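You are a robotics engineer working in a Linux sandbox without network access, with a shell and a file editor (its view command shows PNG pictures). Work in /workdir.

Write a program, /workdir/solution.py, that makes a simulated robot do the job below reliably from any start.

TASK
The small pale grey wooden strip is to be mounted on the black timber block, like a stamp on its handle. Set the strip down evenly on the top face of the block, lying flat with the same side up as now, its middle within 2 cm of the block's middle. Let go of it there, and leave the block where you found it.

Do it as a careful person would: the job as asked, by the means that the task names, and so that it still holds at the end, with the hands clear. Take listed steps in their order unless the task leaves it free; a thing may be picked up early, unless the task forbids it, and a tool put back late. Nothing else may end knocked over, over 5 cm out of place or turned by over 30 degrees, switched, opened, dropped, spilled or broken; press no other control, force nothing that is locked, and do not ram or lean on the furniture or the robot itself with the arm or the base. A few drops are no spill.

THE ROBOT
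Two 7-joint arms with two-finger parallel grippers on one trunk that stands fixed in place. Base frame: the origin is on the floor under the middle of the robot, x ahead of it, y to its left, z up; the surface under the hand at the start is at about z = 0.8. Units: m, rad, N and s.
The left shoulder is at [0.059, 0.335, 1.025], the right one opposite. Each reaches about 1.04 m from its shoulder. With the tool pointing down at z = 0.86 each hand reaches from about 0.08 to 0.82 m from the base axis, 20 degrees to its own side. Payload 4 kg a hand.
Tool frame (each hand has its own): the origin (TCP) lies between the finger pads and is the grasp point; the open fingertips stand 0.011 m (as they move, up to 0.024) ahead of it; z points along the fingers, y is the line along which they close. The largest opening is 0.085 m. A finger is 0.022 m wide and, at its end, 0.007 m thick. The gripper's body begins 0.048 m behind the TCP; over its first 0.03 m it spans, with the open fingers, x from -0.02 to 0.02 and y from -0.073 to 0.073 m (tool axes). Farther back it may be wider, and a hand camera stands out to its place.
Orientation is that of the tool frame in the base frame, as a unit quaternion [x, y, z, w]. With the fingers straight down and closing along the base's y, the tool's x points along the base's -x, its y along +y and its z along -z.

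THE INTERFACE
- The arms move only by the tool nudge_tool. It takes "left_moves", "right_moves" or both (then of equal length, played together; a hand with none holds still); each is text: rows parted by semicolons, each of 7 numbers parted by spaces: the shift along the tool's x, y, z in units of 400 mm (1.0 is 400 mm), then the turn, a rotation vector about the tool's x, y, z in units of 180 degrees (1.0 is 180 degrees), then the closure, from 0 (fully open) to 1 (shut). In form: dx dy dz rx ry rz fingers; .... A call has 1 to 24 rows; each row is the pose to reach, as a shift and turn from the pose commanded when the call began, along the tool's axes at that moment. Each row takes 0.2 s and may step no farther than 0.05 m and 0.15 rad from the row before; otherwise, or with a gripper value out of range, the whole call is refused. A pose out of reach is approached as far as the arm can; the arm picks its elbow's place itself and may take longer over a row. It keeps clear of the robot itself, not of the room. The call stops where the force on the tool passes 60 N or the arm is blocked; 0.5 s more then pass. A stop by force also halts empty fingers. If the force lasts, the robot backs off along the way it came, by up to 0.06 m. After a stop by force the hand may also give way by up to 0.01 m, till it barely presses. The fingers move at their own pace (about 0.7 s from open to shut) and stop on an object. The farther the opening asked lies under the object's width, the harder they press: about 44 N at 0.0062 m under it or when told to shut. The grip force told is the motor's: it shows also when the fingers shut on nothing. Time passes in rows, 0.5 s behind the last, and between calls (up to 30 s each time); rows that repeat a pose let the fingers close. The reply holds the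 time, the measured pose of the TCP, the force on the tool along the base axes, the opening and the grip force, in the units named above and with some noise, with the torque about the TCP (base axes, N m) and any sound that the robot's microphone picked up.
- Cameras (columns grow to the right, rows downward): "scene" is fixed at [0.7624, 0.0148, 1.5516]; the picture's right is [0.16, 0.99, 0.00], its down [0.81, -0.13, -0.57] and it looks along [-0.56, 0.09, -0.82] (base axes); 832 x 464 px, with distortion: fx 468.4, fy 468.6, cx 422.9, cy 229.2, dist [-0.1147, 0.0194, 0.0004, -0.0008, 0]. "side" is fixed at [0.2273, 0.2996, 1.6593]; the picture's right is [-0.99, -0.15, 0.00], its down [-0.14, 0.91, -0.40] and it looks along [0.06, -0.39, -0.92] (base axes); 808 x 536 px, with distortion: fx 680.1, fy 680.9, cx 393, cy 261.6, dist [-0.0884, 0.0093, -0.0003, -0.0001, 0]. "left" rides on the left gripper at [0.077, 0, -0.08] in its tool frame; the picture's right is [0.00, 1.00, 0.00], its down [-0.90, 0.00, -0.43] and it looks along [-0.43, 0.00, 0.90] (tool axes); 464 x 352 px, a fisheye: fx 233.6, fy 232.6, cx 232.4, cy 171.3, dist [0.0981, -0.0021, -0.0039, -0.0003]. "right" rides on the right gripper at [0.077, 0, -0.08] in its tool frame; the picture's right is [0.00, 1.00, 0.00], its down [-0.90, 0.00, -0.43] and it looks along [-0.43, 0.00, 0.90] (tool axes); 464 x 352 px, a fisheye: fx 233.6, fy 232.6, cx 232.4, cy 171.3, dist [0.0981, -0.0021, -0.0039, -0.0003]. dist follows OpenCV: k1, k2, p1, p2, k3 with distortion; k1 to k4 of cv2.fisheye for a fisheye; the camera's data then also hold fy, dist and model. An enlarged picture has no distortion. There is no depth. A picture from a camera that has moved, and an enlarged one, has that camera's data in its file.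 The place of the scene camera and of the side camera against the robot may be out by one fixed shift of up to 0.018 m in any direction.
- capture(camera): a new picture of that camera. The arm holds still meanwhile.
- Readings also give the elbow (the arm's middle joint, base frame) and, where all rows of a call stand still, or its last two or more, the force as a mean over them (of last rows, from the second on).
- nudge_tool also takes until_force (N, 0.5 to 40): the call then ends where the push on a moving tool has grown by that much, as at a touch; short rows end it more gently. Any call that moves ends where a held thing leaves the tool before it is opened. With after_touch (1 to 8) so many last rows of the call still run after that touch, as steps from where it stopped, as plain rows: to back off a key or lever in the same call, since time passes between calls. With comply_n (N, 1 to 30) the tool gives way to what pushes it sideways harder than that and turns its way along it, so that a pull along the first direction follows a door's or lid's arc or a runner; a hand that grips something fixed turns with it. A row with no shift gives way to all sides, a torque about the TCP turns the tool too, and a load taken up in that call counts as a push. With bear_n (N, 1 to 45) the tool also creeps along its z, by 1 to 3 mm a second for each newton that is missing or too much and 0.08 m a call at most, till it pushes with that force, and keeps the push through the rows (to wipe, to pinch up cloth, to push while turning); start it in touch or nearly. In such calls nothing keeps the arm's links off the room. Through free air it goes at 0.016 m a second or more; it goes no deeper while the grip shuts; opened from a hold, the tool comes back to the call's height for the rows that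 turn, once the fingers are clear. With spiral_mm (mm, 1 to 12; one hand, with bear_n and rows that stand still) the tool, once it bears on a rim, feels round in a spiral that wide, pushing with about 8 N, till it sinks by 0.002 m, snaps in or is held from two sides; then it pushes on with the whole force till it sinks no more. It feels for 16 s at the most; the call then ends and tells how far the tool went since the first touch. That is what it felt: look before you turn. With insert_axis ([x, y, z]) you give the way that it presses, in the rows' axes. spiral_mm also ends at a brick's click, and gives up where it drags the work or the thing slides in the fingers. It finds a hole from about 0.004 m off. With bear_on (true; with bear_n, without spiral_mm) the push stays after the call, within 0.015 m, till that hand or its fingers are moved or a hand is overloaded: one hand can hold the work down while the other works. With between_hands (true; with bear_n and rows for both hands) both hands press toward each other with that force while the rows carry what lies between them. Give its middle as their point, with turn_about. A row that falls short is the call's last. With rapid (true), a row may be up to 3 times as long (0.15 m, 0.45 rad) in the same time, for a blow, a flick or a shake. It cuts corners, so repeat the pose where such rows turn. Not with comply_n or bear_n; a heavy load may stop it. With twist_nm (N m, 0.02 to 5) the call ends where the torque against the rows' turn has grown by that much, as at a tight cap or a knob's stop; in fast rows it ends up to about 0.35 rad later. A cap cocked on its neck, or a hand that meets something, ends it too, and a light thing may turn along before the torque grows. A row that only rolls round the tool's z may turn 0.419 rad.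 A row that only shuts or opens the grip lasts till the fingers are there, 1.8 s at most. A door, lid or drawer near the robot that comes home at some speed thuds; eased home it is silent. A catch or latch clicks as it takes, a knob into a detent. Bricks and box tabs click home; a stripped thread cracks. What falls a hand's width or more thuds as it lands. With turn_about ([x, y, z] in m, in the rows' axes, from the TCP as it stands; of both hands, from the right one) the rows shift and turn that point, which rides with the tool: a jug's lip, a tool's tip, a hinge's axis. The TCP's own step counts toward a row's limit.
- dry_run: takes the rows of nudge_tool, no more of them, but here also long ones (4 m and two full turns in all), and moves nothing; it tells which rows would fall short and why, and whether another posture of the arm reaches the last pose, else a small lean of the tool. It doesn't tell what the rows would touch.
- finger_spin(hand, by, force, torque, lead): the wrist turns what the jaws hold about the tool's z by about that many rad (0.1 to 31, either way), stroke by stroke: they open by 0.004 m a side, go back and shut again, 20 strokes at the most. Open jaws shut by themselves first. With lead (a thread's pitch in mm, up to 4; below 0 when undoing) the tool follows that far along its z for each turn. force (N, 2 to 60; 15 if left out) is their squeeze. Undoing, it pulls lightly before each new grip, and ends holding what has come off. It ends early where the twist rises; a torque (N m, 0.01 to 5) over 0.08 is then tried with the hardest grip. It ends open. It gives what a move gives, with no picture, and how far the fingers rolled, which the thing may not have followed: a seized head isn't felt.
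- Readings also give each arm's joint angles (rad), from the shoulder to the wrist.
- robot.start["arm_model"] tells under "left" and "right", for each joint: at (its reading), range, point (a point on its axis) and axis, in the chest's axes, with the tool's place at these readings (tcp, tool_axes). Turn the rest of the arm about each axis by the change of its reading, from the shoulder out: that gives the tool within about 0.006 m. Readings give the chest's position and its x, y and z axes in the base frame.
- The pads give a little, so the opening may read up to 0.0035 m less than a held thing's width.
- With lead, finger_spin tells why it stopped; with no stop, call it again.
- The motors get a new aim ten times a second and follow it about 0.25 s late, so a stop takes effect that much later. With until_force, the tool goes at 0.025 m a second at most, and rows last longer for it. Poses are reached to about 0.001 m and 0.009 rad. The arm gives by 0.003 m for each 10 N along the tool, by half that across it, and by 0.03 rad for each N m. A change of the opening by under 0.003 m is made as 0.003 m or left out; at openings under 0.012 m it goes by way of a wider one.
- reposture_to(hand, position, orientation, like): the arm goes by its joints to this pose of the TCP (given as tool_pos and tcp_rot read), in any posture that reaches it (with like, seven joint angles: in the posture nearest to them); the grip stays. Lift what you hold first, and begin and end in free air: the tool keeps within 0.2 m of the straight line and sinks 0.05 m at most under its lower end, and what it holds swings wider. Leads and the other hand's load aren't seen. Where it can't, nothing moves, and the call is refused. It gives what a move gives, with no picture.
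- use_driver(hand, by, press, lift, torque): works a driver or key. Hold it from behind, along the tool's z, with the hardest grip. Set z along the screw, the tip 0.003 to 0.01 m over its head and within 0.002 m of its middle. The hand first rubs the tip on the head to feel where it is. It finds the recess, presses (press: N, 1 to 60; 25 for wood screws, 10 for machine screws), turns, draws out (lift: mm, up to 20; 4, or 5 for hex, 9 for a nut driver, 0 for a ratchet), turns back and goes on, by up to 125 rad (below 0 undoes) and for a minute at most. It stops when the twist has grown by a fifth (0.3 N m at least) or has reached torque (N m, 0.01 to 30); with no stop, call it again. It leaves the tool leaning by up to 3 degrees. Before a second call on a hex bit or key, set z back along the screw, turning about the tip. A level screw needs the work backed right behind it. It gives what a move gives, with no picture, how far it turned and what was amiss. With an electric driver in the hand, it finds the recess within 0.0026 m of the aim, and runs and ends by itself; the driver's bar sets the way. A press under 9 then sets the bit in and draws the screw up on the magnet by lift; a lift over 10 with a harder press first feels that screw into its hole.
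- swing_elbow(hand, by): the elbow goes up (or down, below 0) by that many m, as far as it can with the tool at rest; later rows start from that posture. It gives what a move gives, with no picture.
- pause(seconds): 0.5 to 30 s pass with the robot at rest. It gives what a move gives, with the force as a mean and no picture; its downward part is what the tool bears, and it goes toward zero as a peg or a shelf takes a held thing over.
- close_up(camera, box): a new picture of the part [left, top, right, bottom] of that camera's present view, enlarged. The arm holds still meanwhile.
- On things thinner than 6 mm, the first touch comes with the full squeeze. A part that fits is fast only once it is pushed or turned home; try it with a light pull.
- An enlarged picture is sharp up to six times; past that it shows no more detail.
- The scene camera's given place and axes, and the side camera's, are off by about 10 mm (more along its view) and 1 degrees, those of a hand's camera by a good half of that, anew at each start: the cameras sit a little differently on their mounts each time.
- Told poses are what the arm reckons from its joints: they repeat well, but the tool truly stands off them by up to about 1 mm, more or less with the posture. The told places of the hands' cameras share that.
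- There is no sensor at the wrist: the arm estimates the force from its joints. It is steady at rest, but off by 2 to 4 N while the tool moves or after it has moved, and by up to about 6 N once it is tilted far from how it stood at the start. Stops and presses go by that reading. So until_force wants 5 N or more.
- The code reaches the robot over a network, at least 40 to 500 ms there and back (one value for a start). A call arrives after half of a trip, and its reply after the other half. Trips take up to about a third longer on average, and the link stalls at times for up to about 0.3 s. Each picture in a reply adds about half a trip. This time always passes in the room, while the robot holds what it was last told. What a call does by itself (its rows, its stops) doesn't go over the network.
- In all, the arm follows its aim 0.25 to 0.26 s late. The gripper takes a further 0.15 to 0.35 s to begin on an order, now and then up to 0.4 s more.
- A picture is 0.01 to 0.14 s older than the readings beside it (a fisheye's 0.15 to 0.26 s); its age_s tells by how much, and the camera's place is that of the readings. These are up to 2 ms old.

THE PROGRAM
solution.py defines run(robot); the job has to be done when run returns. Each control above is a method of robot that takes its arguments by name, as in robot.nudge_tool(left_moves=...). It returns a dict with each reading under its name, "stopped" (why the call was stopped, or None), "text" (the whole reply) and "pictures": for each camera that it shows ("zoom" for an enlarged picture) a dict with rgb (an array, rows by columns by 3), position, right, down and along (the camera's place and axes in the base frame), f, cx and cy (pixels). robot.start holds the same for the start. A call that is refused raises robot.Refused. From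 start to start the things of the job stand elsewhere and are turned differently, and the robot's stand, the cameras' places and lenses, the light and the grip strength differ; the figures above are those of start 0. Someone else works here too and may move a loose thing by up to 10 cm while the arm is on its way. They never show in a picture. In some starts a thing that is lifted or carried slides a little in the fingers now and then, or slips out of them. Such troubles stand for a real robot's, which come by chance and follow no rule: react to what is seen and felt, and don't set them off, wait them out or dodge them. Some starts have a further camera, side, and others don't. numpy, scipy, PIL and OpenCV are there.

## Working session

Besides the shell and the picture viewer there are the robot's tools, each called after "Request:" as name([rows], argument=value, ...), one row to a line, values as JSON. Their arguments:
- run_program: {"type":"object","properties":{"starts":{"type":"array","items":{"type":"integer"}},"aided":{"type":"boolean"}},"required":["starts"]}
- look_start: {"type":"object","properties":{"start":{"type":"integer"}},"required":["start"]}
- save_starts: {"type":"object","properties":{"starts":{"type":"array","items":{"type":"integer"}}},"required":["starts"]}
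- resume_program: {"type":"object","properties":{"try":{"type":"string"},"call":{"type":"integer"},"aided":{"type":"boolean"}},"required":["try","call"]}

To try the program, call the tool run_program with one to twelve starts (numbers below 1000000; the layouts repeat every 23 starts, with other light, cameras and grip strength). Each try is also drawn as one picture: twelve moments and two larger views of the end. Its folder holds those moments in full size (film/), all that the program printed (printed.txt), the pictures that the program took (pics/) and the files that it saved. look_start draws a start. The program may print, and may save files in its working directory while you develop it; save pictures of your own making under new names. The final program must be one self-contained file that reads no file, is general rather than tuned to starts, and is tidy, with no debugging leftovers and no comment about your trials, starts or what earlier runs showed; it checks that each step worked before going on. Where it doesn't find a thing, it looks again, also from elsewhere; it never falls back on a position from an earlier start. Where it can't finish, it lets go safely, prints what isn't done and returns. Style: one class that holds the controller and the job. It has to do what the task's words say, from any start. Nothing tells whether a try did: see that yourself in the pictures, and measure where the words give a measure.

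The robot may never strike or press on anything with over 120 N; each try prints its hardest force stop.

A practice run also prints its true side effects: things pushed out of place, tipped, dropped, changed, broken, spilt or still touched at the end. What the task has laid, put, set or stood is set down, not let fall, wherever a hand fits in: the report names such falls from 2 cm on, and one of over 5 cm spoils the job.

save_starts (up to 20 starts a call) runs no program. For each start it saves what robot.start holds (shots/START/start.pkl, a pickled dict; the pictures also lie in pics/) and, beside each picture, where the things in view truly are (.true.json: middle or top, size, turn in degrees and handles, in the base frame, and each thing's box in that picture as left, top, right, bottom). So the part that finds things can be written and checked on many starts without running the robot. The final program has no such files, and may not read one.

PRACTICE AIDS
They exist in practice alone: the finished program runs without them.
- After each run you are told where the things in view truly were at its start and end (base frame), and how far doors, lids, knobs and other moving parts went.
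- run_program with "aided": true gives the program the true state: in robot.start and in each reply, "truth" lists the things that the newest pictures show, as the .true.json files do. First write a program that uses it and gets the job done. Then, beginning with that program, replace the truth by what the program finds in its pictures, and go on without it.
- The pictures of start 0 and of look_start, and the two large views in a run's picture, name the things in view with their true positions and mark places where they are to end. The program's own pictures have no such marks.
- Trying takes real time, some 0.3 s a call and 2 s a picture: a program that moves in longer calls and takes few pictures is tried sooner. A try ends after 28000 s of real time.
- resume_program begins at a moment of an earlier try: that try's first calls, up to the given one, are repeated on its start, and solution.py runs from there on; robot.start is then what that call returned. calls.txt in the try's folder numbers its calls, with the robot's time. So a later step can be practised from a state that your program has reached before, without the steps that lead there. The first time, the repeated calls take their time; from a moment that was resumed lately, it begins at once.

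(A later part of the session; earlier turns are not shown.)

Request:
run_program(starts=[46,47,48,49,50,51,52,53,54,55,56,57])

```text
start 46: the program ran to its end; ended at 2 s after 1 calls; force stops 0; side effects: none; picture: runs/012_start46/film.png
truly, at the start (base frame, m): wooden packer middle [0.296, 0.114, 0.808], turned 90.0 degrees; timber offcut middle [0.512, -0.056, 0.818], turned 168.0 degrees; nut driver middle [0.478, 0.172, 0.816], turned 94.0 degrees; pump outlet clamp screw middle [0.584, -0.006, 0.855], turned to 630.0 degrees (shut 0.0, open 720.0); gauge coupler first cam lever middle [0.459, 0.391, 0.818], turned to 0.0 degrees (shut 0.0, open 125.0); outlet hose middle [0.697, -0.102, 0.85]; gauge coupler second cam lever middle [0.51, 0.393, 0.818], turned to 0.0 degrees (shut 0.0, open 125.0); pump wire middle [0.691, -0.132, 0.824]; gauge coupler middle [0.482, 0.44, 0.827], turned -177.0 degrees; test valve lever middle [0.466, 0.465, 0.845], turned to 0.0 degrees (shut 0.0, open 90.0); inlet hose middle [0.753, 0.208, 0.819]; strainer hose clamp screw middle [0.737, 0.365, 0.842], turned to 630.0 degrees (shut 0.0, open 720.0); hose clamp middle [0.621, 0.467, 0.809], turned 100.0 degrees; spare clamp screw middle [0.607, 0.479, 0.809], turned to 0.0 degrees (shut 0.0, open 720.0); spare clamp screw middle [0.56, 0.496, 0.809], turned to 0.0 degrees (shut 0.0, open 720.0); pump inlet clamp screw middle [0.745, 0.052, 0.843], turned to 630.0 degrees (shut 0.0, open 720.0)
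truly, at the end (base frame, m): wooden packer middle [0.296, 0.114, 0.808], turned 90.0 degrees; timber offcut middle [0.512, -0.056, 0.818], turned 168.0 degrees; nut driver middle [0.478, 0.172, 0.816], turned 94.0 degrees; pump outlet clamp screw middle [0.584, -0.006, 0.855], turned to 630.0 degrees (shut 0.0, open 720.0); gauge coupler first cam lever middle [0.459, 0.391, 0.818], turned to 0.0 degrees (shut 0.0, open 125.0); gauge coupler second cam lever middle [0.51, 0.393, 0.818], turned to 0.0 degrees (shut 0.0, open 125.0); outlet hose middle [0.697, -0.102, 0.85]; gauge coupler middle [0.482, 0.44, 0.827], turned -177.0 degrees; pump wire middle [0.691, -0.132, 0.824]; test valve lever middle [0.466, 0.465, 0.845], turned to 0.0 degrees (shut 0.0, open 90.0); inlet hose middle [0.753, 0.208, 0.819]; strainer hose clamp screw middle [0.737, 0.365, 0.842], turned to 630.0 degrees (shut 0.0, open 720.0); hose clamp middle [0.621, 0.467, 0.809], turned 100.0 degrees; spare clamp screw middle [0.607, 0.479, 0.809], turned to 0.0 degrees (shut 0.0, open 720.0); spare clamp screw middle [0.56, 0.496, 0.809], turned to 0.0 degrees (shut 0.0, open 720.0); pump inlet clamp screw middle [0.745, 0.052, 0.843], turned to 630.0 degrees (shut 0.0, open 720.0)
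truly, parts that move: pump outlet clamp screw turns from 0 (shut) to 720 (open) degrees: 630 at the start, 630 to 630 on the way, 630 at the end; gauge coupler first cam lever turns from 0 (shut) to 125 (open) degrees: 0 at the start, 0 to 0 on the way, 0 at the end; gauge coupler second cam lever turns from 0 (shut) to 125 (open) degrees: 0 at the start, 0 to 0 on the way, 0 at the end; test valve lever turns from 0 (shut) to 90 (open) degrees: 0 at the start, 0 to 0 on the way, 0 at the end; strainer hose clamp screw turns from 0 (shut) to 720 (open) degrees: 630 at the start, 630 to 630 on the way, 630 at the end; spare clamp screw turns from 0 (shut) to 720 (open) degrees: 0 at the start, 0 to 0 on the way, 0 at the end; spare clamp screw turns from 0 (shut) to 720 (open) degrees: 0 at the start, 0 to 0 on the way, 0 at the end; pump inlet clamp screw turns from 0 (shut) to 720 (open) degrees: 630 at the start, 630 to 630 on the way, 630 at the end
Not done, the strip is not mounted: the right arm could not be put aside.

start 47: the program ran to its end; ended at 79 s after 39 calls; force stops 0; side effects: none; picture: runs/012_start47/film.png
truly, at the start (base frame, m): wooden packer middle [0.317, -0.1, 0.808], turned 90.0 degrees; timber offcut middle [0.568, -0.202, 0.818], turned -130.0 degrees; pump outlet clamp screw middle [0.584, -0.056, 0.855], turned to 630.0 degrees (shut 0.0, open 720.0); nut driver middle [0.478, 0.122, 0.816], turned 94.0 degrees; pump inlet clamp screw middle [0.745, 0.002, 0.843], turned to 630.0 degrees (shut 0.0, open 720.0); outlet hose middle [0.697, -0.152, 0.85]; inlet hose middle [0.753, 0.158, 0.819]; pump wire middle [0.691, -0.182, 0.824]; gauge coupler second cam lever middle [0.51, 0.343, 0.818],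 turned to 0.0 degrees (shut 0.0, open 125.0); gauge needle middle [0.483, 0.369, 0.855], turned to 0.0 degrees (shut 0.0, open 270.0); gauge coupler first cam lever middle [0.459, 0.341, 0.818], turned to 0.0 degrees (shut 0.0, open 125.0); gauge coupler middle [0.482, 0.39, 0.827], turned -177.0 degrees; test valve lever middle [0.466, 0.415, 0.845], turned to 0.0 degrees (shut 0.0, open 90.0); strainer bowl middle [0.728, 0.405, 0.875], turned 90.0 degrees
truly, at the end (base frame, m): wooden packer middle [0.57, -0.195, 0.844], turned -36.0 degrees; timber offcut middle [0.568, -0.202, 0.818], turned -130.0 degrees; pump outlet clamp screw middle [0.584, -0.056, 0.855], turned to 630.0 degrees (shut 0.0, open 720.0); outlet hose middle [0.697, -0.152, 0.85]; pump wire middle [0.691, -0.182, 0.824]; pump inlet clamp screw middle [0.745, 0.002, 0.843], turned to 630.0 degrees (shut 0.0, open 720.0); rear clamp screw middle [0.831, -0.19, 0.83], turned to 0.0 degrees (shut 0.0, open 1980.0); nut driver middle [0.478, 0.122, 0.816], turned 94.0 degrees; cam adapter middle [0.853, -0.208, 0.818], turned 85.0 degrees; inlet hose middle [0.753, 0.158, 0.819]; spare wire middle [0.916, -0.255, 0.898]
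truly, parts that move: pump outlet clamp screw turns from 0 (shut) to 720 (open) degrees: 630 at the start, 630 to 630 on the way, 630 at the end; pump inlet clamp screw turns from 0 (shut) to 720 (open) degrees: 630 at the start, 630 to 630 on the way, 630 at the end; gauge coupler second cam lever turns from 0 (shut) to 125 (open) degrees: 0 at the start, 0 to 0 on the way, 0 at the end; gauge needle turns from 0 (shut) to 270 (open) degrees: 0 at the start, 0 to 0 on the way, 0 at the end; gauge coupler first cam lever turns from 0 (shut) to 125 (open) degrees: 0 at the start, 0 to 0 on the way, 0 at the end; test valve lever turns from 0 (shut) to 90 (open) degrees: 0 at the start, 0 to 0 on the way, 0 at the end; spare clamp screw turns from 0 (shut) to 720 (open) degrees: 0 at the start, 0 to 0 on the way, 0 at the end; spare clamp screw turns from 0 (shut) to 720 (open) degrees: 0 at the start, 0 to 0 on the way, 0 at the end
The strip lies on the middle of the block.

start 48: the program ran to its end; ended at 23 s after 10 calls; force stops 0; side effects: none; picture: runs/012_start48/film.png
truly, at the start (base frame, m): wooden packer middle [0.302, 0.245, 0.808], turned 90.0 degrees; timber offcut middle [0.356, -0.133, 0.818], turned -10.0 degrees; nut driver middle [0.478, 0.172, 0.816], turned 94.0 degrees; pump outlet clamp screw middle [0.584, -0.006, 0.855], turned to 630.0 degrees (shut 0.0, open 720.0); gauge coupler first cam lever middle [0.459, 0.391, 0.818], turned to 0.0 degrees (shut 0.0, open 125.0); gauge coupler second cam lever middle [0.51, 0.393, 0.818], turned to 0.0 degrees (shut 0.0, open 125.0); gauge coupler middle [0.482, 0.44, 0.827], turned -177.0 degrees; test valve lever middle [0.466, 0.465, 0.845], turned to 0.0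 degrees (shut 0.0, open 90.0); outlet hose middle [0.697, -0.102, 0.85]; pump wire middle [0.691, -0.132, 0.824]; strainer hose clamp screw middle [0.737, 0.364, 0.842], turned to 630.0 degrees (shut 0.0, open 720.0); spare clamp screw middle [0.56, 0.496, 0.809], turned to 0.0 degrees (shut 0.0, open 720.0); hose clamp middle [0.621, 0.467, 0.809], turned 100.0 degrees; spare clamp screw middle [0.607, 0.479, 0.809], turned to 0.0 degrees (shut 0.0, open 720.0); strainer bowl middle [0.728, 0.455, 0.875], turned 90.0 degrees; hose clamp middle [0.572, 0.51, 0.809], turned -170.0 degrees
truly, at the end (base frame, m): wooden packer middle [0.302, 0.245, 0.808], turned 90.0 degrees; timber offcut middle [0.356, -0.133, 0.818], turned -10.0 degrees; pump outlet clamp screw middle [0.584, -0.006, 0.855], turned to 630.0 degrees (shut 0.0, open 720.0); nut driver middle [0.478, 0.172, 0.816], turned 94.0 degrees; outlet hose middle [0.697, -0.102, 0.85]; pump wire middle [0.691, -0.132, 0.824]; gauge coupler first cam lever middle [0.459, 0.391, 0.818], turned to 0.0 degrees (shut 0.0, open 125.0)
truly, parts that move: pump outlet clamp screw turns from 0 (shut) to 720 (open) degrees: 630 at the start, 630 to 630 on the way, 630 at the end; gauge coupler first cam lever turns from 0 (shut) to 125 (open) degrees: 0 at the start, 0 to 0 on the way, 0 at the end; gauge coupler second cam lever turns from 0 (shut) to 125 (open) degrees: 0 at the start, 0 to 0 on the way, 0 at the end; test valve lever turns from 0 (shut) to 90 (open) degrees: 0 at the start, 0 to 0 on the way, 0 at the end; strainer hose clamp screw turns from 0 (shut) to 720 (open) degrees: 630 at the start, 630 to 630 on the way, 630 at the end; spare clamp screw turns from 0 (shut) to 720 (open) degrees: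 0 at the start, 0 to 0 on the way, 0 at the end; spare clamp screw turns from 0 (shut) to 720 (open) degrees: 0 at the start, 0 to 0 on the way, 0 at the end
Not done, the strip is not mounted: the arm fell short of its goal.

start 49: the program ran to its end; ended at 60 s after 29 calls; force stops 0; side effects: none; picture: runs/012_start49/film.png
truly, at the start (base frame, m): wooden packer middle [0.334, 0.058, 0.808], turned 90.0 degrees; timber offcut middle [0.348, -0.093, 0.818], turned -169.0 degrees; nut driver middle [0.478, 0.172, 0.816], turned 94.0 degrees; pump outlet clamp screw middle [0.584, -0.006, 0.855], turned to 630.0 degrees (shut 0.0, open 720.0); gauge coupler second cam lever middle [0.51, 0.393, 0.818], turned to 0.0 degrees (shut 0.0, open 125.0); gauge coupler first cam lever middle [0.459, 0.391, 0.818], turned to 0.0 degrees (shut 0.0, open 125.0); inlet hose middle [0.753, 0.208, 0.819]; gauge coupler middle [0.482, 0.44, 0.827], turned -177.0 degrees; test valve lever middle [0.466, 0.465, 0.845], turned to 0.0 degrees (shut 0.0, open 90.0); hose clamp middle [0.621, 0.467, 0.809], turned 100.0 degrees; spare clamp screw middle [0.607, 0.479, 0.809], turned to 0.0 degrees (shut 0.0, open 720.0); strainer bowl middle [0.728, 0.455, 0.875], turned 90.0 degrees; spare clamp screw middle [0.56, 0.496, 0.809], turned to 0.0 degrees (shut 0.0, open 720.0); outlet hose middle [0.697, -0.102, 0.85]; hose clamp middle [0.572, 0.511, 0.809], turned -170.0 degrees; clamp tray middle [0.6, 0.515, 0.815], turned 90.0 degrees
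truly, at the end (base frame, m): wooden packer middle [0.349, -0.092, 0.844], turned 89.0 degrees; timber offcut middle [0.348, -0.093, 0.818], turned -169.0 degrees; pump outlet clamp screw middle [0.584, -0.006, 0.855], turned to 630.0 degrees (shut 0.0, open 720.0); nut driver middle [0.478, 0.172, 0.816], turned 94.0 degrees; outlet hose middle [0.697, -0.102, 0.85]; pump wire middle [0.691, -0.132, 0.824]
truly, parts that move: pump outlet clamp screw turns from 0 (shut) to 720 (open) degrees: 630 at the start, 630 to 630 on the way, 630 at the end; gauge coupler second cam lever turns from 0 (shut) to 125 (open) degrees: 0 at the start, 0 to 0 on the way, 0 at the end; gauge coupler first cam lever turns from 0 (shut) to 125 (open) degrees: 0 at the start, 0 to 0 on the way, 0 at the end; test valve lever turns from 0 (shut) to 90 (open) degrees: 0 at the start, 0 to 0 on the way, 0 at the end; spare clamp screw turns from 0 (shut) to 720 (open) degrees: 0 at the start, 0 to 0 on the way, 0 at the end; spare clamp screw turns from 0 (shut) to 720 (open) degrees: 0 at the start, 0 to 0 on the way, 0 at the end
The strip lies on the middle of the block.

start 50: the program ran to its end; ended at 60 s after 31 calls; force stops 0; side effects: none; picture: runs/012_start50/film.png
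truly, at the start (base frame, m): wooden packer middle [0.235, 0.028, 0.808], turned 90.0 degrees; timber offcut middle [0.529, -0.064, 0.818], turned 54.0 degrees; nut driver middle [0.478, 0.172, 0.816], turned 94.0 degrees; gauge coupler first cam lever middle [0.459, 0.391, 0.818], turned to 0.0 degrees (shut 0.0, open 125.0); pump outlet clamp screw middle [0.584, -0.006, 0.855], turned to 630.0 degrees (shut 0.0, open 720.0); gauge coupler second cam lever middle [0.51, 0.393, 0.818], turned to 0.0 degrees (shut 0.0, open 125.0); gauge coupler middle [0.482, 0.44, 0.827], turned -177.0 degrees; test valve lever middle [0.466, 0.465, 0.845], turned to 0.0 degrees (shut 0.0, open 90.0); inlet hose middle [0.753, 0.208, 0.819]; pump inlet clamp screw middle [0.745, 0.052, 0.843], turned to 630.0 degrees (shut 0.0, open 720.0); outlet hose middle [0.697, -0.102, 0.85]; spare clamp screw middle [0.56, 0.496, 0.809], turned to 0.0 degrees (shut 0.0, open 720.0); pump wire middle [0.691, -0.132, 0.824]; spare clamp screw middle [0.607, 0.479, 0.809], turned to 0.0 degrees (shut 0.0, open 720.0); hose clamp middle [0.621, 0.467, 0.809], turned 100.0 degrees; hose clamp middle [0.572, 0.51, 0.809], turned -170.0 degrees
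truly, at the end (base frame, m): wooden packer middle [0.53, -0.067, 0.844], turned -49.0 degrees; timber offcut middle [0.529, -0.064, 0.818], turned 54.0 degrees; pump outlet clamp screw middle [0.584, -0.006, 0.855], turned to 630.0 degrees (shut 0.0, open 720.0); outlet hose middle [0.697, -0.102, 0.85]; pump wire middle [0.691, -0.132, 0.824]; pump inlet clamp screw middle [0.745, 0.052, 0.843], turned to 630.0 degrees (shut 0.0, open 720.0); nut driver middle [0.478, 0.172, 0.816], turned 94.0 degrees; inlet hose middle [0.753, 0.208, 0.819]; rear clamp screw middle [0.831, -0.14, 0.83], turned to 0.0 degrees (shut 0.0, open 1980.0); cam adapter middle [0.853, -0.158, 0.818], turned 85.0 degrees; gauge coupler second cam lever middle [0.51, 0.393, 0.818], turned to 0.0 degrees (shut 0.0, open 125.0); gauge coupler first cam lever middle [0.459, 0.391, 0.818], turned to 0.0 degrees (shut 0.0, open 125.0)
truly, parts that move: gauge coupler first cam lever turns from 0 (shut) to 125 (open) degrees: 0 at the start, 0 to 0 on the way, 0 at the end; pump outlet clamp screw turns from 0 (shut) to 720 (open) degrees: 630 at the start, 630 to 630 on the way, 630 at the end; gauge coupler second cam lever turns from 0 (shut) to 125 (open) degrees: 0 at the start, 0 to 0 on the way, 0 at the end; test valve lever turns from 0 (shut) to 90 (open) degrees: 0 at the start, 0 to 0 on the way, 0 at the end; pump inlet clamp screw turns from 0 (shut) to 720 (open) degrees: 630 at the start, 630 to 630 on the way, 630 at the end; spare clamp screw turns from 0 (shut) to 720 (open) degrees: 0 at the start, 0 to 0 on the way, 0 at the end; spare clamp screw turns from 0 (shut) to 720 (open) degrees: 0 at the start, 0 to 0 on the way, 0 at the end; rear clamp screw turns from 0 (shut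) to 1980 (open) degrees: 0 at the start, 0 to 0 on the way, 0 at the end
The strip lies on the middle of the block.

start 51: the program ran to its end; ended at 78 s after 41 calls; force stops 0; side effects: none; picture: runs/012_start51/film.png
truly, at the start (base frame, m): wooden packer middle [0.388, 0.191, 0.808], turned 90.0 degrees; timber offcut middle [0.363, -0.114, 0.818], turned 167.0 degrees; outlet hose middle [0.697, -0.152, 0.85]; gauge needle middle [0.483, 0.369, 0.855], turned to 0.0 degrees (shut 0.0, open 270.0); pump wire middle [0.691, -0.182, 0.824]; gauge coupler first cam lever middle [0.459, 0.341, 0.818], turned to 0.0 degrees (shut 0.0, open 125.0); test valve lever middle [0.466, 0.415, 0.845], turned to 0.0 degrees (shut 0.0, open 90.0); gauge coupler second cam lever middle [0.51, 0.343, 0.818], turned to 0.0 degrees (shut 0.0, open 125.0); gauge coupler middle [0.482, 0.39, 0.827], turned -177.0 degrees; nut driver middle [0.478, 0.122, 0.816], turned 94.0 degrees; spare clamp screw middle [0.56, 0.446, 0.809], turned to 0.0 degrees (shut 0.0, open 720.0); spare clamp screw middle [0.607, 0.429, 0.809], turned to 0.0 degrees (shut 0.0, open 720.0); hose clamp middle [0.572, 0.461, 0.809], turned -170.0 degrees; hose clamp middle [0.621, 0.417, 0.809], turned 100.0 degrees; strainer bowl middle [0.728, 0.405, 0.875], turned 90.0 degrees; clamp tray middle [0.6, 0.465, 0.815], turned 90.0 degrees
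truly, at the end (base frame, m): wooden packer middle [0.364, -0.114, 0.844], turned 65.0 degrees; timber offcut middle [0.363, -0.114, 0.818], turned 167.0 degrees; pump outlet clamp screw middle [0.584, -0.056, 0.855], turned to 630.0 degrees (shut 0.0, open 720.0); nut driver middle [0.478, 0.122, 0.816], turned 94.0 degrees; outlet hose middle [0.697, -0.152, 0.85]; pump wire middle [0.691, -0.182, 0.824]; gauge coupler first cam lever middle [0.459, 0.341, 0.818], turned to 0.0 degrees (shut 0.0, open 125.0); gauge coupler second cam lever middle [0.51, 0.343, 0.818], turned to 0.0 degrees (shut 0.0, open 125.0)
truly, parts that move: gauge needle turns from 0 (shut) to 270 (open) degrees: 0 at the start, 0 to 0 on the way, 0 at the end; gauge coupler first cam lever turns from 0 (shut) to 125 (open) degrees: 0 at the start, 0 to 0 on the way, 0 at the end; test valve lever turns from 0 (shut) to 90 (open) degrees: 0 at the start, 0 to 0 on the way, 0 at the end; gauge coupler second cam lever turns from 0 (shut) to 125 (open) degrees: 0 at the start, 0 to 0 on the way, 0 at the end; spare clamp screw turns from 0 (shut) to 720 (open) degrees: 0 at the start, 0 to 0 on the way, 0 at the end; spare clamp screw turns from 0 (shut) to 720 (open) degrees: 0 at the start, 0 to 0 on the way, 0 at the end; strainer hose clamp screw turns from 0 (shut) to 720 (open) degrees: 630 at the start, 630 to 630 on the way, 630 at the end; dust cap first cam lever turns from 0 (shut) to 125 (open) degrees: -0 at the start, -0 to -0 on the way, -0 at the end
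The strip lies on the middle of the block.

start 52: the program ran to its end; ended at 52 s after 29 calls; force stops 0; side effects: none; picture: runs/012_start52/film.png
truly, at the start (base frame, m): wooden packer middle [0.414, 0.061, 0.808], turned 90.0 degrees; timber offcut middle [0.494, -0.048, 0.818], turned -139.0 degrees; nut driver middle [0.528, 0.172, 0.816], turned 94.0 degrees; pump outlet clamp screw middle [0.634, -0.006, 0.855], turned to 630.0 degrees (shut 0.0, open 720.0); gauge coupler first cam lever middle [0.509, 0.391, 0.818], turned to 0.0 degrees (shut 0.0, open 125.0); gauge coupler second cam lever middle [0.56, 0.393, 0.818], turned to 0.0 degrees (shut 0.0, open 125.0); gauge coupler middle [0.532, 0.44, 0.827], turned -177.0 degrees; test valve lever middle [0.516, 0.465, 0.845], turned to 0.0 degrees (shut 0.0, open 90.0); inlet hose middle [0.803, 0.208, 0.819]; strainer hose clamp screw middle [0.787, 0.364, 0.842], turned to 630.0 degrees (shut 0.0, open 720.0); hose clamp middle [0.671, 0.467, 0.809], turned 100.0 degrees; spare clamp screw middle [0.61, 0.496, 0.809], turned to 0.0 degrees (shut 0.0, open 720.0); spare clamp screw middle [0.657, 0.479, 0.809], turned to 0.0 degrees (shut 0.0, open 720.0); outlet hose middle [0.747, -0.102, 0.85]; hose clamp middle [0.622, 0.51, 0.809], turned -170.0 degrees; strainer bowl middle [0.778, 0.455, 0.875], turned 90.0 degrees
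truly, at the end (base frame, m): wooden packer middle [0.494, -0.047, 0.844], turned 119.0 degrees; timber offcut middle [0.494, -0.048, 0.818], turned -139.0 degrees; pump outlet clamp screw middle [0.634, -0.006, 0.855], turned to 630.0 degrees (shut 0.0, open 720.0); nut driver middle [0.528, 0.172, 0.816], turned 94.0 degrees; outlet hose middle [0.747, -0.102, 0.85]; pump wire middle [0.741, -0.132, 0.824]; gauge coupler first cam lever middle [0.509, 0.391, 0.818], turned to 0.0 degrees (shut 0.0, open 125.0); inlet hose middle [0.803, 0.208, 0.819]; gauge coupler second cam lever middle [0.56, 0.393, 0.818], turned to 0.0 degrees (shut 0.0, open 125.0); gauge coupler middle [0.532, 0.44, 0.827], turned -177.0 degrees
truly, parts that move: pump outlet clamp screw turns from 0 (shut) to 720 (open) degrees: 630 at the start, 630 to 630 on the way, 630 at the end; gauge coupler first cam lever turns from 0 (shut) to 125 (open) degrees: 0 at the start, 0 to 0 on the way, 0 at the end; gauge coupler second cam lever turns from 0 (shut) to 125 (open) degrees: 0 at the start, 0 to 0 on the way, 0 at the end; test valve lever turns from 0 (shut) to 90 (open) degrees: 0 at the start, 0 to 0 on the way, 0 at the end; strainer hose clamp screw turns from 0 (shut) to 720 (open) degrees: 630 at the start, 630 to 630 on the way, 630 at the end; spare clamp screw turns from 0 (shut) to 720 (open) degrees: 0 at the start, 0 to 0 on the way, 0 at the end; spare clamp screw turns from 0 (shut) to 720 (open) degrees: 0 at the start, 0 to 0 on the way, 0 at the end; rear clamp screw turns from 0 (shut) to 1980 (open) degrees: 0 at the start, 0 to 0 on the way, 0 at the end
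The strip lies on the middle of the block.

start 53: the program ran to its end; ended at 128 s after 63 calls; force stops 0; side effects: none; picture: runs/012_start53/film.png
truly, at the start (base frame, m): wooden packer middle [0.267, 0.207, 0.808], turned 90.0 degrees; timber offcut middle [0.431, -0.133, 0.818], turned -16.0 degrees; gauge needle middle [0.483, 0.369, 0.855], turned to 0.0 degrees (shut 0.0, open 270.0); gauge coupler second cam lever middle [0.51, 0.343, 0.818], turned to 0.0 degrees (shut 0.0, open 125.0); gauge coupler first cam lever middle [0.459, 0.341, 0.818], turned to 0.0 degrees (shut 0.0, open 125.0); test valve lever middle [0.466, 0.415, 0.845], turned to 0.0 degrees (shut 0.0, open 90.0); gauge coupler middle [0.482, 0.39, 0.827], turned -177.0 degrees; nut driver middle [0.478, 0.122, 0.816], turned 94.0 degrees; spare clamp screw middle [0.56, 0.446, 0.809], turned to 0.0 degrees (shut 0.0, open 720.0); hose clamp middle [0.621, 0.417, 0.809], turned 100.0 degrees; hose clamp middle [0.572, 0.46, 0.809], turned -170.0 degrees; strainer bowl middle [0.728, 0.405, 0.875], turned 90.0 degrees; clamp tray middle [0.6, 0.465, 0.815], turned 90.0 degrees; pump outlet clamp screw middle [0.584, -0.056, 0.855], turned to 630.0 degrees (shut 0.0, open 720.0); strainer hose clamp screw middle [0.737, 0.314, 0.842], turned to 630.0 degrees (shut 0.0, open 720.0); dust cap first cam lever middle [0.499, 0.539, 0.818], turned to -0.0 degrees (shut 0.0, open 125.0)
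truly, at the end (base frame, m): wooden packer middle [0.429, -0.133, 0.844], turned 61.0 degrees; timber offcut middle [0.431, -0.133, 0.818], turned -16.0 degrees; pump outlet clamp screw middle [0.584, -0.056, 0.855], turned to 630.0 degrees (shut 0.0, open 720.0); nut driver middle [0.478, 0.122, 0.816], turned 94.0 degrees; outlet hose middle [0.697, -0.152, 0.85]; pump wire middle [0.691, -0.182, 0.824]; inlet hose middle [0.753, 0.158, 0.819]; gauge coupler first cam lever middle [0.459, 0.341, 0.818], turned to 0.0 degrees (shut 0.0, open 125.0); gauge coupler second cam lever middle [0.51, 0.343, 0.818], turned to 0.0 degrees (shut 0.0, open 125.0); rear clamp screw middle [0.831, -0.19, 0.83], turned to 0.0 degrees (shut 0.0, open 1980.0)
truly, parts that move: gauge needle turns from 0 (shut) to 270 (open) degrees: 0 at the start, 0 to 0 on the way, 0 at the end; gauge coupler second cam lever turns from 0 (shut) to 125 (open) degrees: 0 at the start, 0 to 0 on the way, 0 at the end; gauge coupler first cam lever turns from 0 (shut) to 125 (open) degrees: 0 at the start, 0 to 0 on the way, 0 at the end; test valve lever turns from 0 (shut) to 90 (open) degrees: 0 at the start, 0 to 0 on the way, 0 at the end; spare clamp screw turns from 0 (shut) to 720 (open) degrees: 0 at the start, 0 to 0 on the way, 0 at the end; pump outlet clamp screw turns from 0 (shut) to 720 (open) degrees: 630 at the start, 630 to 630 on the way, 630 at the end; strainer hose clamp screw turns from 0 (shut) to 720 (open) degrees: 630 at the start, 630 to 630 on the way, 630 at the end; dust cap first cam lever turns from 0 (shut) to 125 (open) degrees: -0 at the start, -0 to -0 on the way, -0 at the end
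The strip lies on the middle of the block.

start 54: the program ran to its end; ended at 56 s after 29 calls; force stops 0; side effects: none; picture: runs/012_start54/film.png
truly, at the start (base frame, m): wooden packer middle [0.369, -0.032, 0.808], turned 90.0 degrees; timber offcut middle [0.531, -0.005, 0.818], turned 23.0 degrees; nut driver middle [0.528, 0.172, 0.816], turned 94.0 degrees; pump outlet clamp screw middle [0.634, -0.006, 0.855], turned to 630.0 degrees (shut 0.0, open 720.0); gauge coupler first cam lever middle [0.509, 0.391, 0.818], turned to 0.0 degrees (shut 0.0, open 125.0); gauge needle middle [0.533, 0.419, 0.855], turned to 0.0 degrees (shut 0.0, open 270.0); gauge coupler second cam lever middle [0.56, 0.393, 0.818], turned to 0.0 degrees (shut 0.0, open 125.0); gauge coupler middle [0.532, 0.44, 0.827], turned -177.0 degrees; test valve lever middle [0.516, 0.465, 0.845], turned to 0.0 degrees (shut 0.0, open 90.0); outlet hose middle [0.747, -0.102, 0.85]; pump wire middle [0.741, -0.132, 0.824]; inlet hose middle [0.803, 0.208, 0.819]
truly, at the end (base frame, m): wooden packer middle [0.531, -0.006, 0.844], turned 101.0 degrees; timber offcut middle [0.531, -0.005, 0.818], turned 23.0 degrees; pump outlet clamp screw middle [0.634, -0.006, 0.855], turned to 630.0 degrees (shut 0.0, open 720.0); nut driver middle [0.528, 0.172, 0.816], turned 94.0 degrees; outlet hose middle [0.747, -0.102, 0.85]; pump inlet clamp screw middle [0.795, 0.052, 0.843], turned to 630.0 degrees (shut 0.0, open 720.0); pump wire middle [0.741, -0.132, 0.824]; inlet hose middle [0.803, 0.208, 0.819]; gauge coupler first cam lever middle [0.509, 0.391, 0.818], turned to 0.0 degrees (shut 0.0, open 125.0); gauge coupler second cam lever middle [0.56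, 0.393, 0.818], turned to 0.0 degrees (shut 0.0, open 125.0); gauge needle middle [0.533, 0.419, 0.855], turned to 0.0 degrees (shut 0.0, open 270.0); gauge coupler middle [0.532, 0.44, 0.827], turned -177.0 degrees; test valve lever middle [0.516, 0.465, 0.845], turned to 0.0 degrees (shut 0.0, open 90.0); strainer hose clamp screw middle [0.787, 0.364, 0.842], turned to 630.0 degrees (shut 0.0, open 720.0); rear clamp screw middle [0.881, -0.14, 0.83], turned to 0.0 degrees (shut 0.0, open 1980.0)
truly, parts that move: pump outlet clamp screw turns from 0 (shut) to 720 (open) degrees: 630 at the start, 630 to 630 on the way, 630 at the end; gauge coupler first cam lever turns from 0 (shut) to 125 (open) degrees: 0 at the start, 0 to 0 on the way, 0 at the end; gauge needle turns from 0 (shut) to 270 (open) degrees: 0 at the start, 0 to 0 on the way, 0 at the end; gauge coupler second cam lever turns from 0 (shut) to 125 (open) degrees: 0 at the start, 0 to 0 on the way, 0 at the end; test valve lever turns from 0 (shut) to 90 (open) degrees: 0 at the start, 0 to 0 on the way, 0 at the end; strainer hose clamp screw turns from 0 (shut) to 720 (open) degrees: 630 at the start, 630 to 630 on the way, 630 at the end; pump inlet clamp screw turns from 0 (shut) to 720 (open) degrees: 630 at the start, 630 to 630 on the way, 630 at the end; rear clamp screw turns from 0 (shut) to 1980 (open) degrees: 0 at the start, 0 to 0 on the way, 0 at the end
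The strip lies on the middle of the block.

start 55: the program ran to its end; ended at 111 s after 56 calls; force stops 0; side effects: none; picture: runs/012_start55/film.png
truly, at the start (base frame, m): wooden packer middle [0.282, 0.107, 0.808], turned 90.0 degrees; timber offcut middle [0.404, -0.055, 0.818], turned 152.0 degrees; nut driver middle [0.478, 0.172, 0.816], turned 94.0 degrees; pump outlet clamp screw middle [0.584, -0.006, 0.855], turned to 630.0 degrees (shut 0.0, open 720.0); gauge coupler first cam lever middle [0.459, 0.391, 0.818], turned to 0.0 degrees (shut 0.0, open 125.0); gauge coupler second cam lever middle [0.51, 0.393, 0.818], turned to 0.0 degrees (shut 0.0, open 125.0); gauge coupler middle [0.482, 0.44, 0.827], turned -177.0 degrees; test valve lever middle [0.466, 0.465, 0.845], turned to 0.0 degrees (shut 0.0, open 90.0); outlet hose middle [0.697, -0.102, 0.85]; pump wire middle [0.691, -0.132, 0.824]; inlet hose middle [0.753, 0.208, 0.819]; strainer hose clamp screw middle [0.737, 0.365, 0.842], turned to 630.0 degrees (shut 0.0, open 720.0); spare clamp screw middle [0.56, 0.496, 0.809], turned to 0.0 degrees (shut 0.0, open 720.0); spare clamp screw middle [0.607, 0.479, 0.809], turned to 0.0 degrees (shut 0.0, open 720.0); hose clamp middle [0.621, 0.467, 0.809], turned 100.0 degrees
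truly, at the end (base frame, m): wooden packer middle [0.405, -0.055, 0.844], turned 50.0 degrees; timber offcut middle [0.404, -0.055, 0.818], turned 152.0 degrees; pump outlet clamp screw middle [0.584, -0.006, 0.855], turned to 630.0 degrees (shut 0.0, open 720.0); nut driver middle [0.478, 0.172, 0.816], turned 94.0 degrees; outlet hose middle [0.697, -0.102, 0.85]; pump wire middle [0.691, -0.132, 0.824]; gauge coupler second cam lever middle [0.51, 0.393, 0.818], turned to 0.0 degrees (shut 0.0, open 125.0); inlet hose middle [0.753, 0.208, 0.819]
truly, parts that move: pump outlet clamp screw turns from 0 (shut) to 720 (open) degrees: 630 at the start, 630 to 630 on the way, 630 at the end; gauge coupler first cam lever turns from 0 (shut) to 125 (open) degrees: 0 at the start, 0 to 0 on the way, 0 at the end; gauge coupler second cam lever turns from 0 (shut) to 125 (open) degrees: 0 at the start, 0 to 0 on the way, 0 at the end; test valve lever turns from 0 (shut) to 90 (open) degrees: 0 at the start, 0 to 0 on the way, 0 at the end; strainer hose clamp screw turns from 0 (shut) to 720 (open) degrees: 630 at the start, 630 to 630 on the way, 630 at the end; spare clamp screw turns from 0 (shut) to 720 (open) degrees: 0 at the start, 0 to 0 on the way, 0 at the end; spare clamp screw turns from 0 (shut) to 720 (open) degrees: 0 at the start, 0 to 0 on the way, 0 at the end; gauge needle turns from 0 (shut) to 270 (open) degrees: 0 at the start, 0 to 0 on the way, 0 at the end
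The strip lies on the middle of the block.

start 56: the program ran to its end; ended at 75 s after 39 calls; force stops 0; side effects: none; picture: runs/012_start56/film.png
truly, at the start (base frame, m): wooden packer middle [0.381, 0.135, 0.808], turned 90.0 degrees; timber offcut middle [0.454, -0.101, 0.818], turned 108.0 degrees; nut driver middle [0.478, 0.122, 0.816], turned 94.0 degrees; gauge needle middle [0.483, 0.369, 0.855], turned to 0.0 degrees (shut 0.0, open 270.0); pump outlet clamp screw middle [0.584, -0.056, 0.855], turned to 630.0 degrees (shut 0.0, open 720.0); gauge coupler first cam lever middle [0.459, 0.341, 0.818], turned to 0.0 degrees (shut 0.0, open 125.0); gauge coupler second cam lever middle [0.51, 0.343, 0.818], turned to 0.0 degrees (shut 0.0, open 125.0); gauge coupler middle [0.482, 0.39, 0.827], turned -177.0 degrees; test valve lever middle [0.466, 0.415, 0.845], turned to 0.0 degrees (shut 0.0, open 90.0); outlet hose middle [0.697, -0.152, 0.85]; pump wire middle [0.691, -0.182, 0.824]; spare clamp screw middle [0.56, 0.446, 0.809], turned to 0.0 degrees (shut 0.0, open 720.0); hose clamp middle [0.621, 0.417, 0.809], turned 100.0 degrees; hose clamp middle [0.572, 0.461, 0.809], turned -170.0 degrees; inlet hose middle [0.753, 0.158, 0.819]; strainer bowl middle [0.728, 0.405, 0.875], turned 90.0 degrees
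truly, at the end (base frame, m): wooden packer middle [0.454, -0.103, 0.844], turned 6.0 degrees; timber offcut middle [0.454, -0.101, 0.818], turned 108.0 degrees; pump outlet clamp screw middle [0.584, -0.056, 0.855], turned to 630.0 degrees (shut 0.0, open 720.0); nut driver middle [0.478, 0.122, 0.816], turned 94.0 degrees; outlet hose middle [0.697, -0.152, 0.85]; pump wire middle [0.691, -0.182, 0.824]; inlet hose middle [0.753, 0.158, 0.819]; gauge coupler first cam lever middle [0.459, 0.341, 0.818], turned to 0.0 degrees (shut 0.0, open 125.0); gauge coupler second cam lever middle [0.51, 0.343, 0.818], turned to 0.0 degrees (shut 0.0, open 125.0); gauge needle middle [0.483, 0.369, 0.855], turned to 0.0 degrees (shut 0.0, open 270.0); rear clamp screw middle [0.831, -0.19, 0.83], turned to 0.0 degrees (shut 0.0, open 1980.0); gauge coupler middle [0.482, 0.39, 0.827], turned -177.0 degrees
truly, parts that move: gauge needle turns from 0 (shut) to 270 (open) degrees: 0 at the start, 0 to 0 on the way, 0 at the end; pump outlet clamp screw turns from 0 (shut) to 720 (open) degrees: 630 at the start, 630 to 630 on the way, 630 at the end; gauge coupler first cam lever turns from 0 (shut) to 125 (open) degrees: 0 at the start, 0 to 0 on the way, 0 at the end; gauge coupler second cam lever turns from 0 (shut) to 125 (open) degrees: 0 at the start, 0 to 0 on the way, 0 at the end; test valve lever turns from 0 (shut) to 90 (open) degrees: 0 at the start, 0 to 0 on the way, 0 at the end; spare clamp screw turns from 0 (shut) to 720 (open) degrees: 0 at the start, 0 to 0 on the way, 0 at the end; strainer hose clamp screw turns from 0 (shut) to 720 (open) degrees: 630 at the start, 630 to 630 on the way, 630 at the end; rear clamp screw turns from 0 (shut) to 1980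 (open) degrees: 0 at the start, 0 to 0 on the way, 0 at the end
The strip lies on the middle of the block.

start 57: the program ran to its end; ended at 67 s after 29 calls; force stops 0; side effects: none; picture: runs/012_start57/film.png
truly, at the start (base frame, m): wooden packer middle [0.318, 0.074, 0.808], turned 90.0 degrees; timber offcut middle [0.591, -0.053, 0.818], turned -28.0 degrees; nut driver middle [0.528, 0.172, 0.816], turned 94.0 degrees; gauge coupler first cam lever middle [0.509, 0.391, 0.818], turned to 0.0 degrees (shut 0.0, open 125.0); gauge coupler second cam lever middle [0.56, 0.393, 0.818], turned to 0.0 degrees (shut 0.0, open 125.0); gauge coupler middle [0.532, 0.44, 0.827], turned -177.0 degrees; test valve lever middle [0.516, 0.465, 0.845], turned to 0.0 degrees (shut 0.0, open 90.0); pump outlet clamp screw middle [0.634, -0.006, 0.855], turned to 630.0 degrees (shut 0.0, open 720.0); spare clamp screw middle [0.61, 0.496, 0.809], turned to 0.0 degrees (shut 0.0, open 720.0); spare clamp screw middle [0.657, 0.479, 0.809], turned to 0.0 degrees (shut 0.0, open 720.0); hose clamp middle [0.671, 0.467, 0.809], turned 100.0 degrees; strainer hose clamp screw middle [0.787, 0.365, 0.842], turned to 630.0 degrees (shut 0.0, open 720.0); inlet hose middle [0.803, 0.208, 0.819]; hose clamp middle [0.622, 0.511, 0.809], turned -170.0 degrees; outlet hose middle [0.747, -0.102, 0.85]; clamp tray middle [0.65, 0.515, 0.815], turned 90.0 degrees
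truly, at the end (base frame, m): wooden packer middle [0.591, -0.053, 0.844], turned 50.0 degrees; timber offcut middle [0.591, -0.053, 0.818], turned -28.0 degrees; pump outlet clamp screw middle [0.634, -0.006, 0.855], turned to 630.0 degrees (shut 0.0, open 720.0); outlet hose middle [0.747, -0.102, 0.85]; pump wire middle [0.741, -0.132, 0.824]; pump inlet clamp screw middle [0.795, 0.052, 0.843], turned to 630.0 degrees (shut 0.0, open 720.0); nut driver middle [0.528, 0.172, 0.816], turned 94.0 degrees; inlet hose middle [0.803, 0.208, 0.819]; rear clamp screw middle [0.881, -0.14, 0.83], turned to 0.0 degrees (shut 0.0, open 1980.0); cam adapter middle [0.903, -0.158, 0.818], turned 85.0 degrees; gauge coupler second cam lever middle [0.56, 0.393, 0.818], turned to 0.0 degrees (shut 0.0, open 125.0); gauge coupler first cam lever middle [0.509, 0.391, 0.818], turned to 0.0 degrees (shut 0.0, open 125.0); strainer hose clamp screw middle [0.787, 0.365, 0.842], turned to 630.0 degrees (shut 0.0, open 720.0)
truly, parts that move: gauge coupler first cam lever turns from 0 (shut) to 125 (open) degrees: 0 at the start, 0 to 0 on the way, 0 at the end; gauge coupler second cam lever turns from 0 (shut) to 125 (open) degrees: 0 at the start, 0 to 0 on the way, 0 at the end; test valve lever turns from 0 (shut) to 90 (open) degrees: 0 at the start, 0 to 0 on the way, 0 at the end; pump outlet clamp screw turns from 0 (shut) to 720 (open) degrees: 630 at the start, 630 to 630 on the way, 630 at the end; spare clamp screw turns from 0 (shut) to 720 (open) degrees: 0 at the start, 0 to 0 on the way, 0 at the end; spare clamp screw turns from 0 (shut) to 720 (open) degrees: 0 at the start, 0 to 0 on the way, 0 at the end; strainer hose clamp screw turns from 0 (shut) to 720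 (open) degrees: 630 at the start, 630 to 630 on the way, 630 at the end; pump inlet clamp screw turns from 0 (shut) to 720 (open) degrees: 630 at the start, 630 to 630 on the way, 630 at the end
The strip lies on the middle of the block.
```

```bash
cd /workdir && echo "--46"; cat runs/012_start46/log.txt | cut -c1-600; echo; echo "--48"; tail -4 runs/012_start48/log.txt | cut -c1-700; for s in 53 55; do echo; echo "--$s"; grep -E '^(locate|pick_up|set_down|inspect|still_there|touch_down|put_back)' runs/012_start$s/log.txt | sed -E 's/\{place=([^]]*\]) base=([0-9.]+) face=([0-9.]{4})[0-9]* match=([-0-9.]{4})[0-9]*\}/\1 \2 \3 \4/g' | cut -c1-170; done; grep -l "left the tool" runs/012_*/log.txt
```

```text
--46
move [[ 0.24   -0.1391  1.08   -3.1416  0.    ] [ 0.22   -0.4     1.08   -4.0416  0.    ]] -> True at [ 0.5127 -0.131   1.0325 -3.0081 -0.0758] t=1.5 gap=0.0852 F=[0.2, -0.1, -0.6] stopped in row 5 (right hand): the arm was blocked (hand on something outside); the comman 

--48
fit [[pic0 pic1 pic2] block 0.800 [0.19   0.008  1.5708]] -> {place=[ 0.1581 -0.0183  1.6272] base=0.800 face=0.99470866 match=0.17218715}
fit [[pic0 pic1 pic2] block 0.800 [0.18   0.27   1.4835]] -> {place=[0.1659 0.3062 1.5863] base=0.800 face=0.9943653 match=0.3739481}
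move [[ 0.4197  0.0993  1.0603 -0.2582  0.2622] [ 0.302  -0.1038  0.9638 -0.4797  0.1745] [ 0.302  -0.1038  0.9638 -0.4797  0.1745]] -> False at [ 0.3637  0.0024  1.0139 -0.3688  0.217 ] t=21.8 gap=0.0341 F=[0.4, -0.9, -0.3]  left hand out of reach, approached as far as the arm can: row 7 (row 7: joint 1 at its end (1 is at the shoulder); short by 0.018 m and 0.017 rad)
move [[ 0.3637  0.0024  1.0139 -0.3688  0.217 ] [ 0.302  -0.1038  0.9638 -0.4797  0.1745] [ 0.302  -0.1038  0.9638 -0.4797  0.1745]] -> False at [ 0.3645  0.0029  1.0153 -0.3588  0.2251] t=23.2 gap=0.0341 F=[0.5, -1.0, -0.2]  left hand out of reach, approached as far as the arm can: row 2 (row 2: joint 1 at its end (1 is at the shoulder); short by 0.023 m and 0.017 rad)

--53
locate [block] -> [ 0.428  -0.1322  2.8546] 0.800 0.97 0.94
locate [strip None] -> [0.2653 0.2062 0.2094] 0.800 0.98 0.95
still_there [pic6 strip [0.2653 0.2062 0.2094] 0.800 0.98 0.95] -> True
still_there [pic7 strip [0.2653 0.2062 0.2094] 0.800 0.98 0.95] -> False
pick_up [[0.2653 0.2062 0.2094] 0.800 0.98 0.95 [ 0.428  -0.1322  2.8546] 0.800 0.97 0.94 0.034] -> False
locate [strip [0.2653 0.2062 0.2094]] -> [0.3272 0.2561 0.2598] 0.800 0.97 0.94
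still_there [pic10 strip [0.3272 0.2561 0.2598] 0.800 0.97 0.94] -> True
still_there [pic11 strip [0.3272 0.2561 0.2598] 0.800 0.97 0.94] -> True
pick_up [[0.3272 0.2561 0.2598] 0.800 0.97 0.94 [ 0.428  -0.1322  2.8546] 0.800 0.97 0.94 0.034] -> True
set_down [[ 0.428  -0.1322  2.8546] 0.800 0.97 0.94 False] -> False
locate [strip [ 0.3498  0.1688  0.8756  0.14   -0.0038]] -> [0.3382 0.211  0.0566] 0.800 0.98 0.95
still_there [pic14 strip [0.3382 0.211  0.0566] 0.800 0.98 0.95] -> True
still_there [pic15 strip [0.3382 0.211  0.0566] 0.800 0.98 0.95] -> True
pick_up [[0.3382 0.211  0.0566] 0.800 0.98 0.95 [ 0.428  -0.1322  2.8546] 0.800 0.97 0.94 0.026] -> True
set_down [[ 0.428  -0.1322  2.8546] 0.800 0.97 0.94 False] -> False
locate [strip [ 0.3595  0.1301  0.8766 -0.024  -0.0001]] -> [0.3453 0.1698 3.0507] 0.800 0.98 0.94
still_there [pic18 strip [0.3453 0.1698 3.0507] 0.800 0.98 0.94] -> True
still_there [pic19 strip [0.3453 0.1698 3.0507] 0.800 0.98 0.94] -> True
pick_up [[0.3453 0.1698 3.0507] 0.800 0.98 0.94 [ 0.428  -0.1322  2.8546] 0.800 0.97 0.94 0.034] -> True
touch_down [[ 0.428  -0.1322  0.863  -0.287   0.    ]] -> True
still_there [pic20 block [ 0.428  -0.1322  2.8546] 0.800 0.97 0.94] -> True
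set_down [[ 0.428  -0.1322  2.8546] 0.800 0.97 0.94 False] -> True
inspect [[ 0.428  -0.1322  2.8546] 0.800 0.97 0.94] -> True

--55
locate [block] -> [ 0.4056 -0.0551  2.6597] 0.800 0.96 0.87
locate [strip None] -> [0.2825 0.1074 0.2155] 0.800 0.98 0.95
still_there [pic6 strip [0.2825 0.1074 0.2155] 0.800 0.98 0.95] -> True
still_there [pic7 strip [0.2825 0.1074 0.2155] 0.800 0.98 0.95] -> False
pick_up [[0.2825 0.1074 0.2155] 0.800 0.98 0.95 [ 0.4056 -0.0551  2.6597] 0.800 0.96 0.87 0.034] -> False
locate [strip [0.2825 0.1074 0.2155]] -> [0.2448 0.0223 0.0534] 0.800 0.98 0.95
still_there [pic10 strip [0.2448 0.0223 0.0534] 0.800 0.98 0.95] -> True
still_there [pic11 strip [0.2448 0.0223 0.0534] 0.800 0.98 0.95] -> False
pick_up [[0.2448 0.0223 0.0534] 0.800 0.98 0.95 [ 0.4056 -0.0551  2.6597] 0.800 0.96 0.87 0.034] -> False
locate [strip [0.2448 0.0223 0.0534]] -> [0.2446 0.0225 0.0527] 0.800 0.98 0.95
still_there [pic14 strip [0.2446 0.0225 0.0527] 0.800 0.98 0.95] -> True
still_there [pic15 strip [0.2446 0.0225 0.0527] 0.800 0.98 0.95] -> False
pick_up [[0.2446 0.0225 0.0527] 0.800 0.98 0.95 [ 0.4056 -0.0551  2.6597] 0.800 0.96 0.87 0.026] -> False
locate [strip [0.2446 0.0225 0.0527]] -> [0.2448 0.0224 0.0524] 0.800 0.98 0.95
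still_there [pic18 strip [0.2448 0.0224 0.0524] 0.800 0.98 0.95] -> True
still_there [pic19 strip [0.2448 0.0224 0.0524] 0.800 0.98 0.95] -> True
pick_up [[0.2448 0.0224 0.0524] 0.800 0.98 0.95 [ 0.4056 -0.0551  2.6597] 0.800 0.96 0.87 0.034] -> True
touch_down [[ 0.4056 -0.0551  0.863  -0.4819  0.    ]] -> True
still_there [pic20 block [ 0.4056 -0.0551  2.6597] 0.800 0.96 0.87] -> True
set_down [[ 0.4056 -0.0551  2.6597] 0.800 0.96 0.87 False] -> True
inspect [[ 0.4056 -0.0551  2.6597] 0.800 0.96 0.87] -> True
runs/012_start53/log.txt
```

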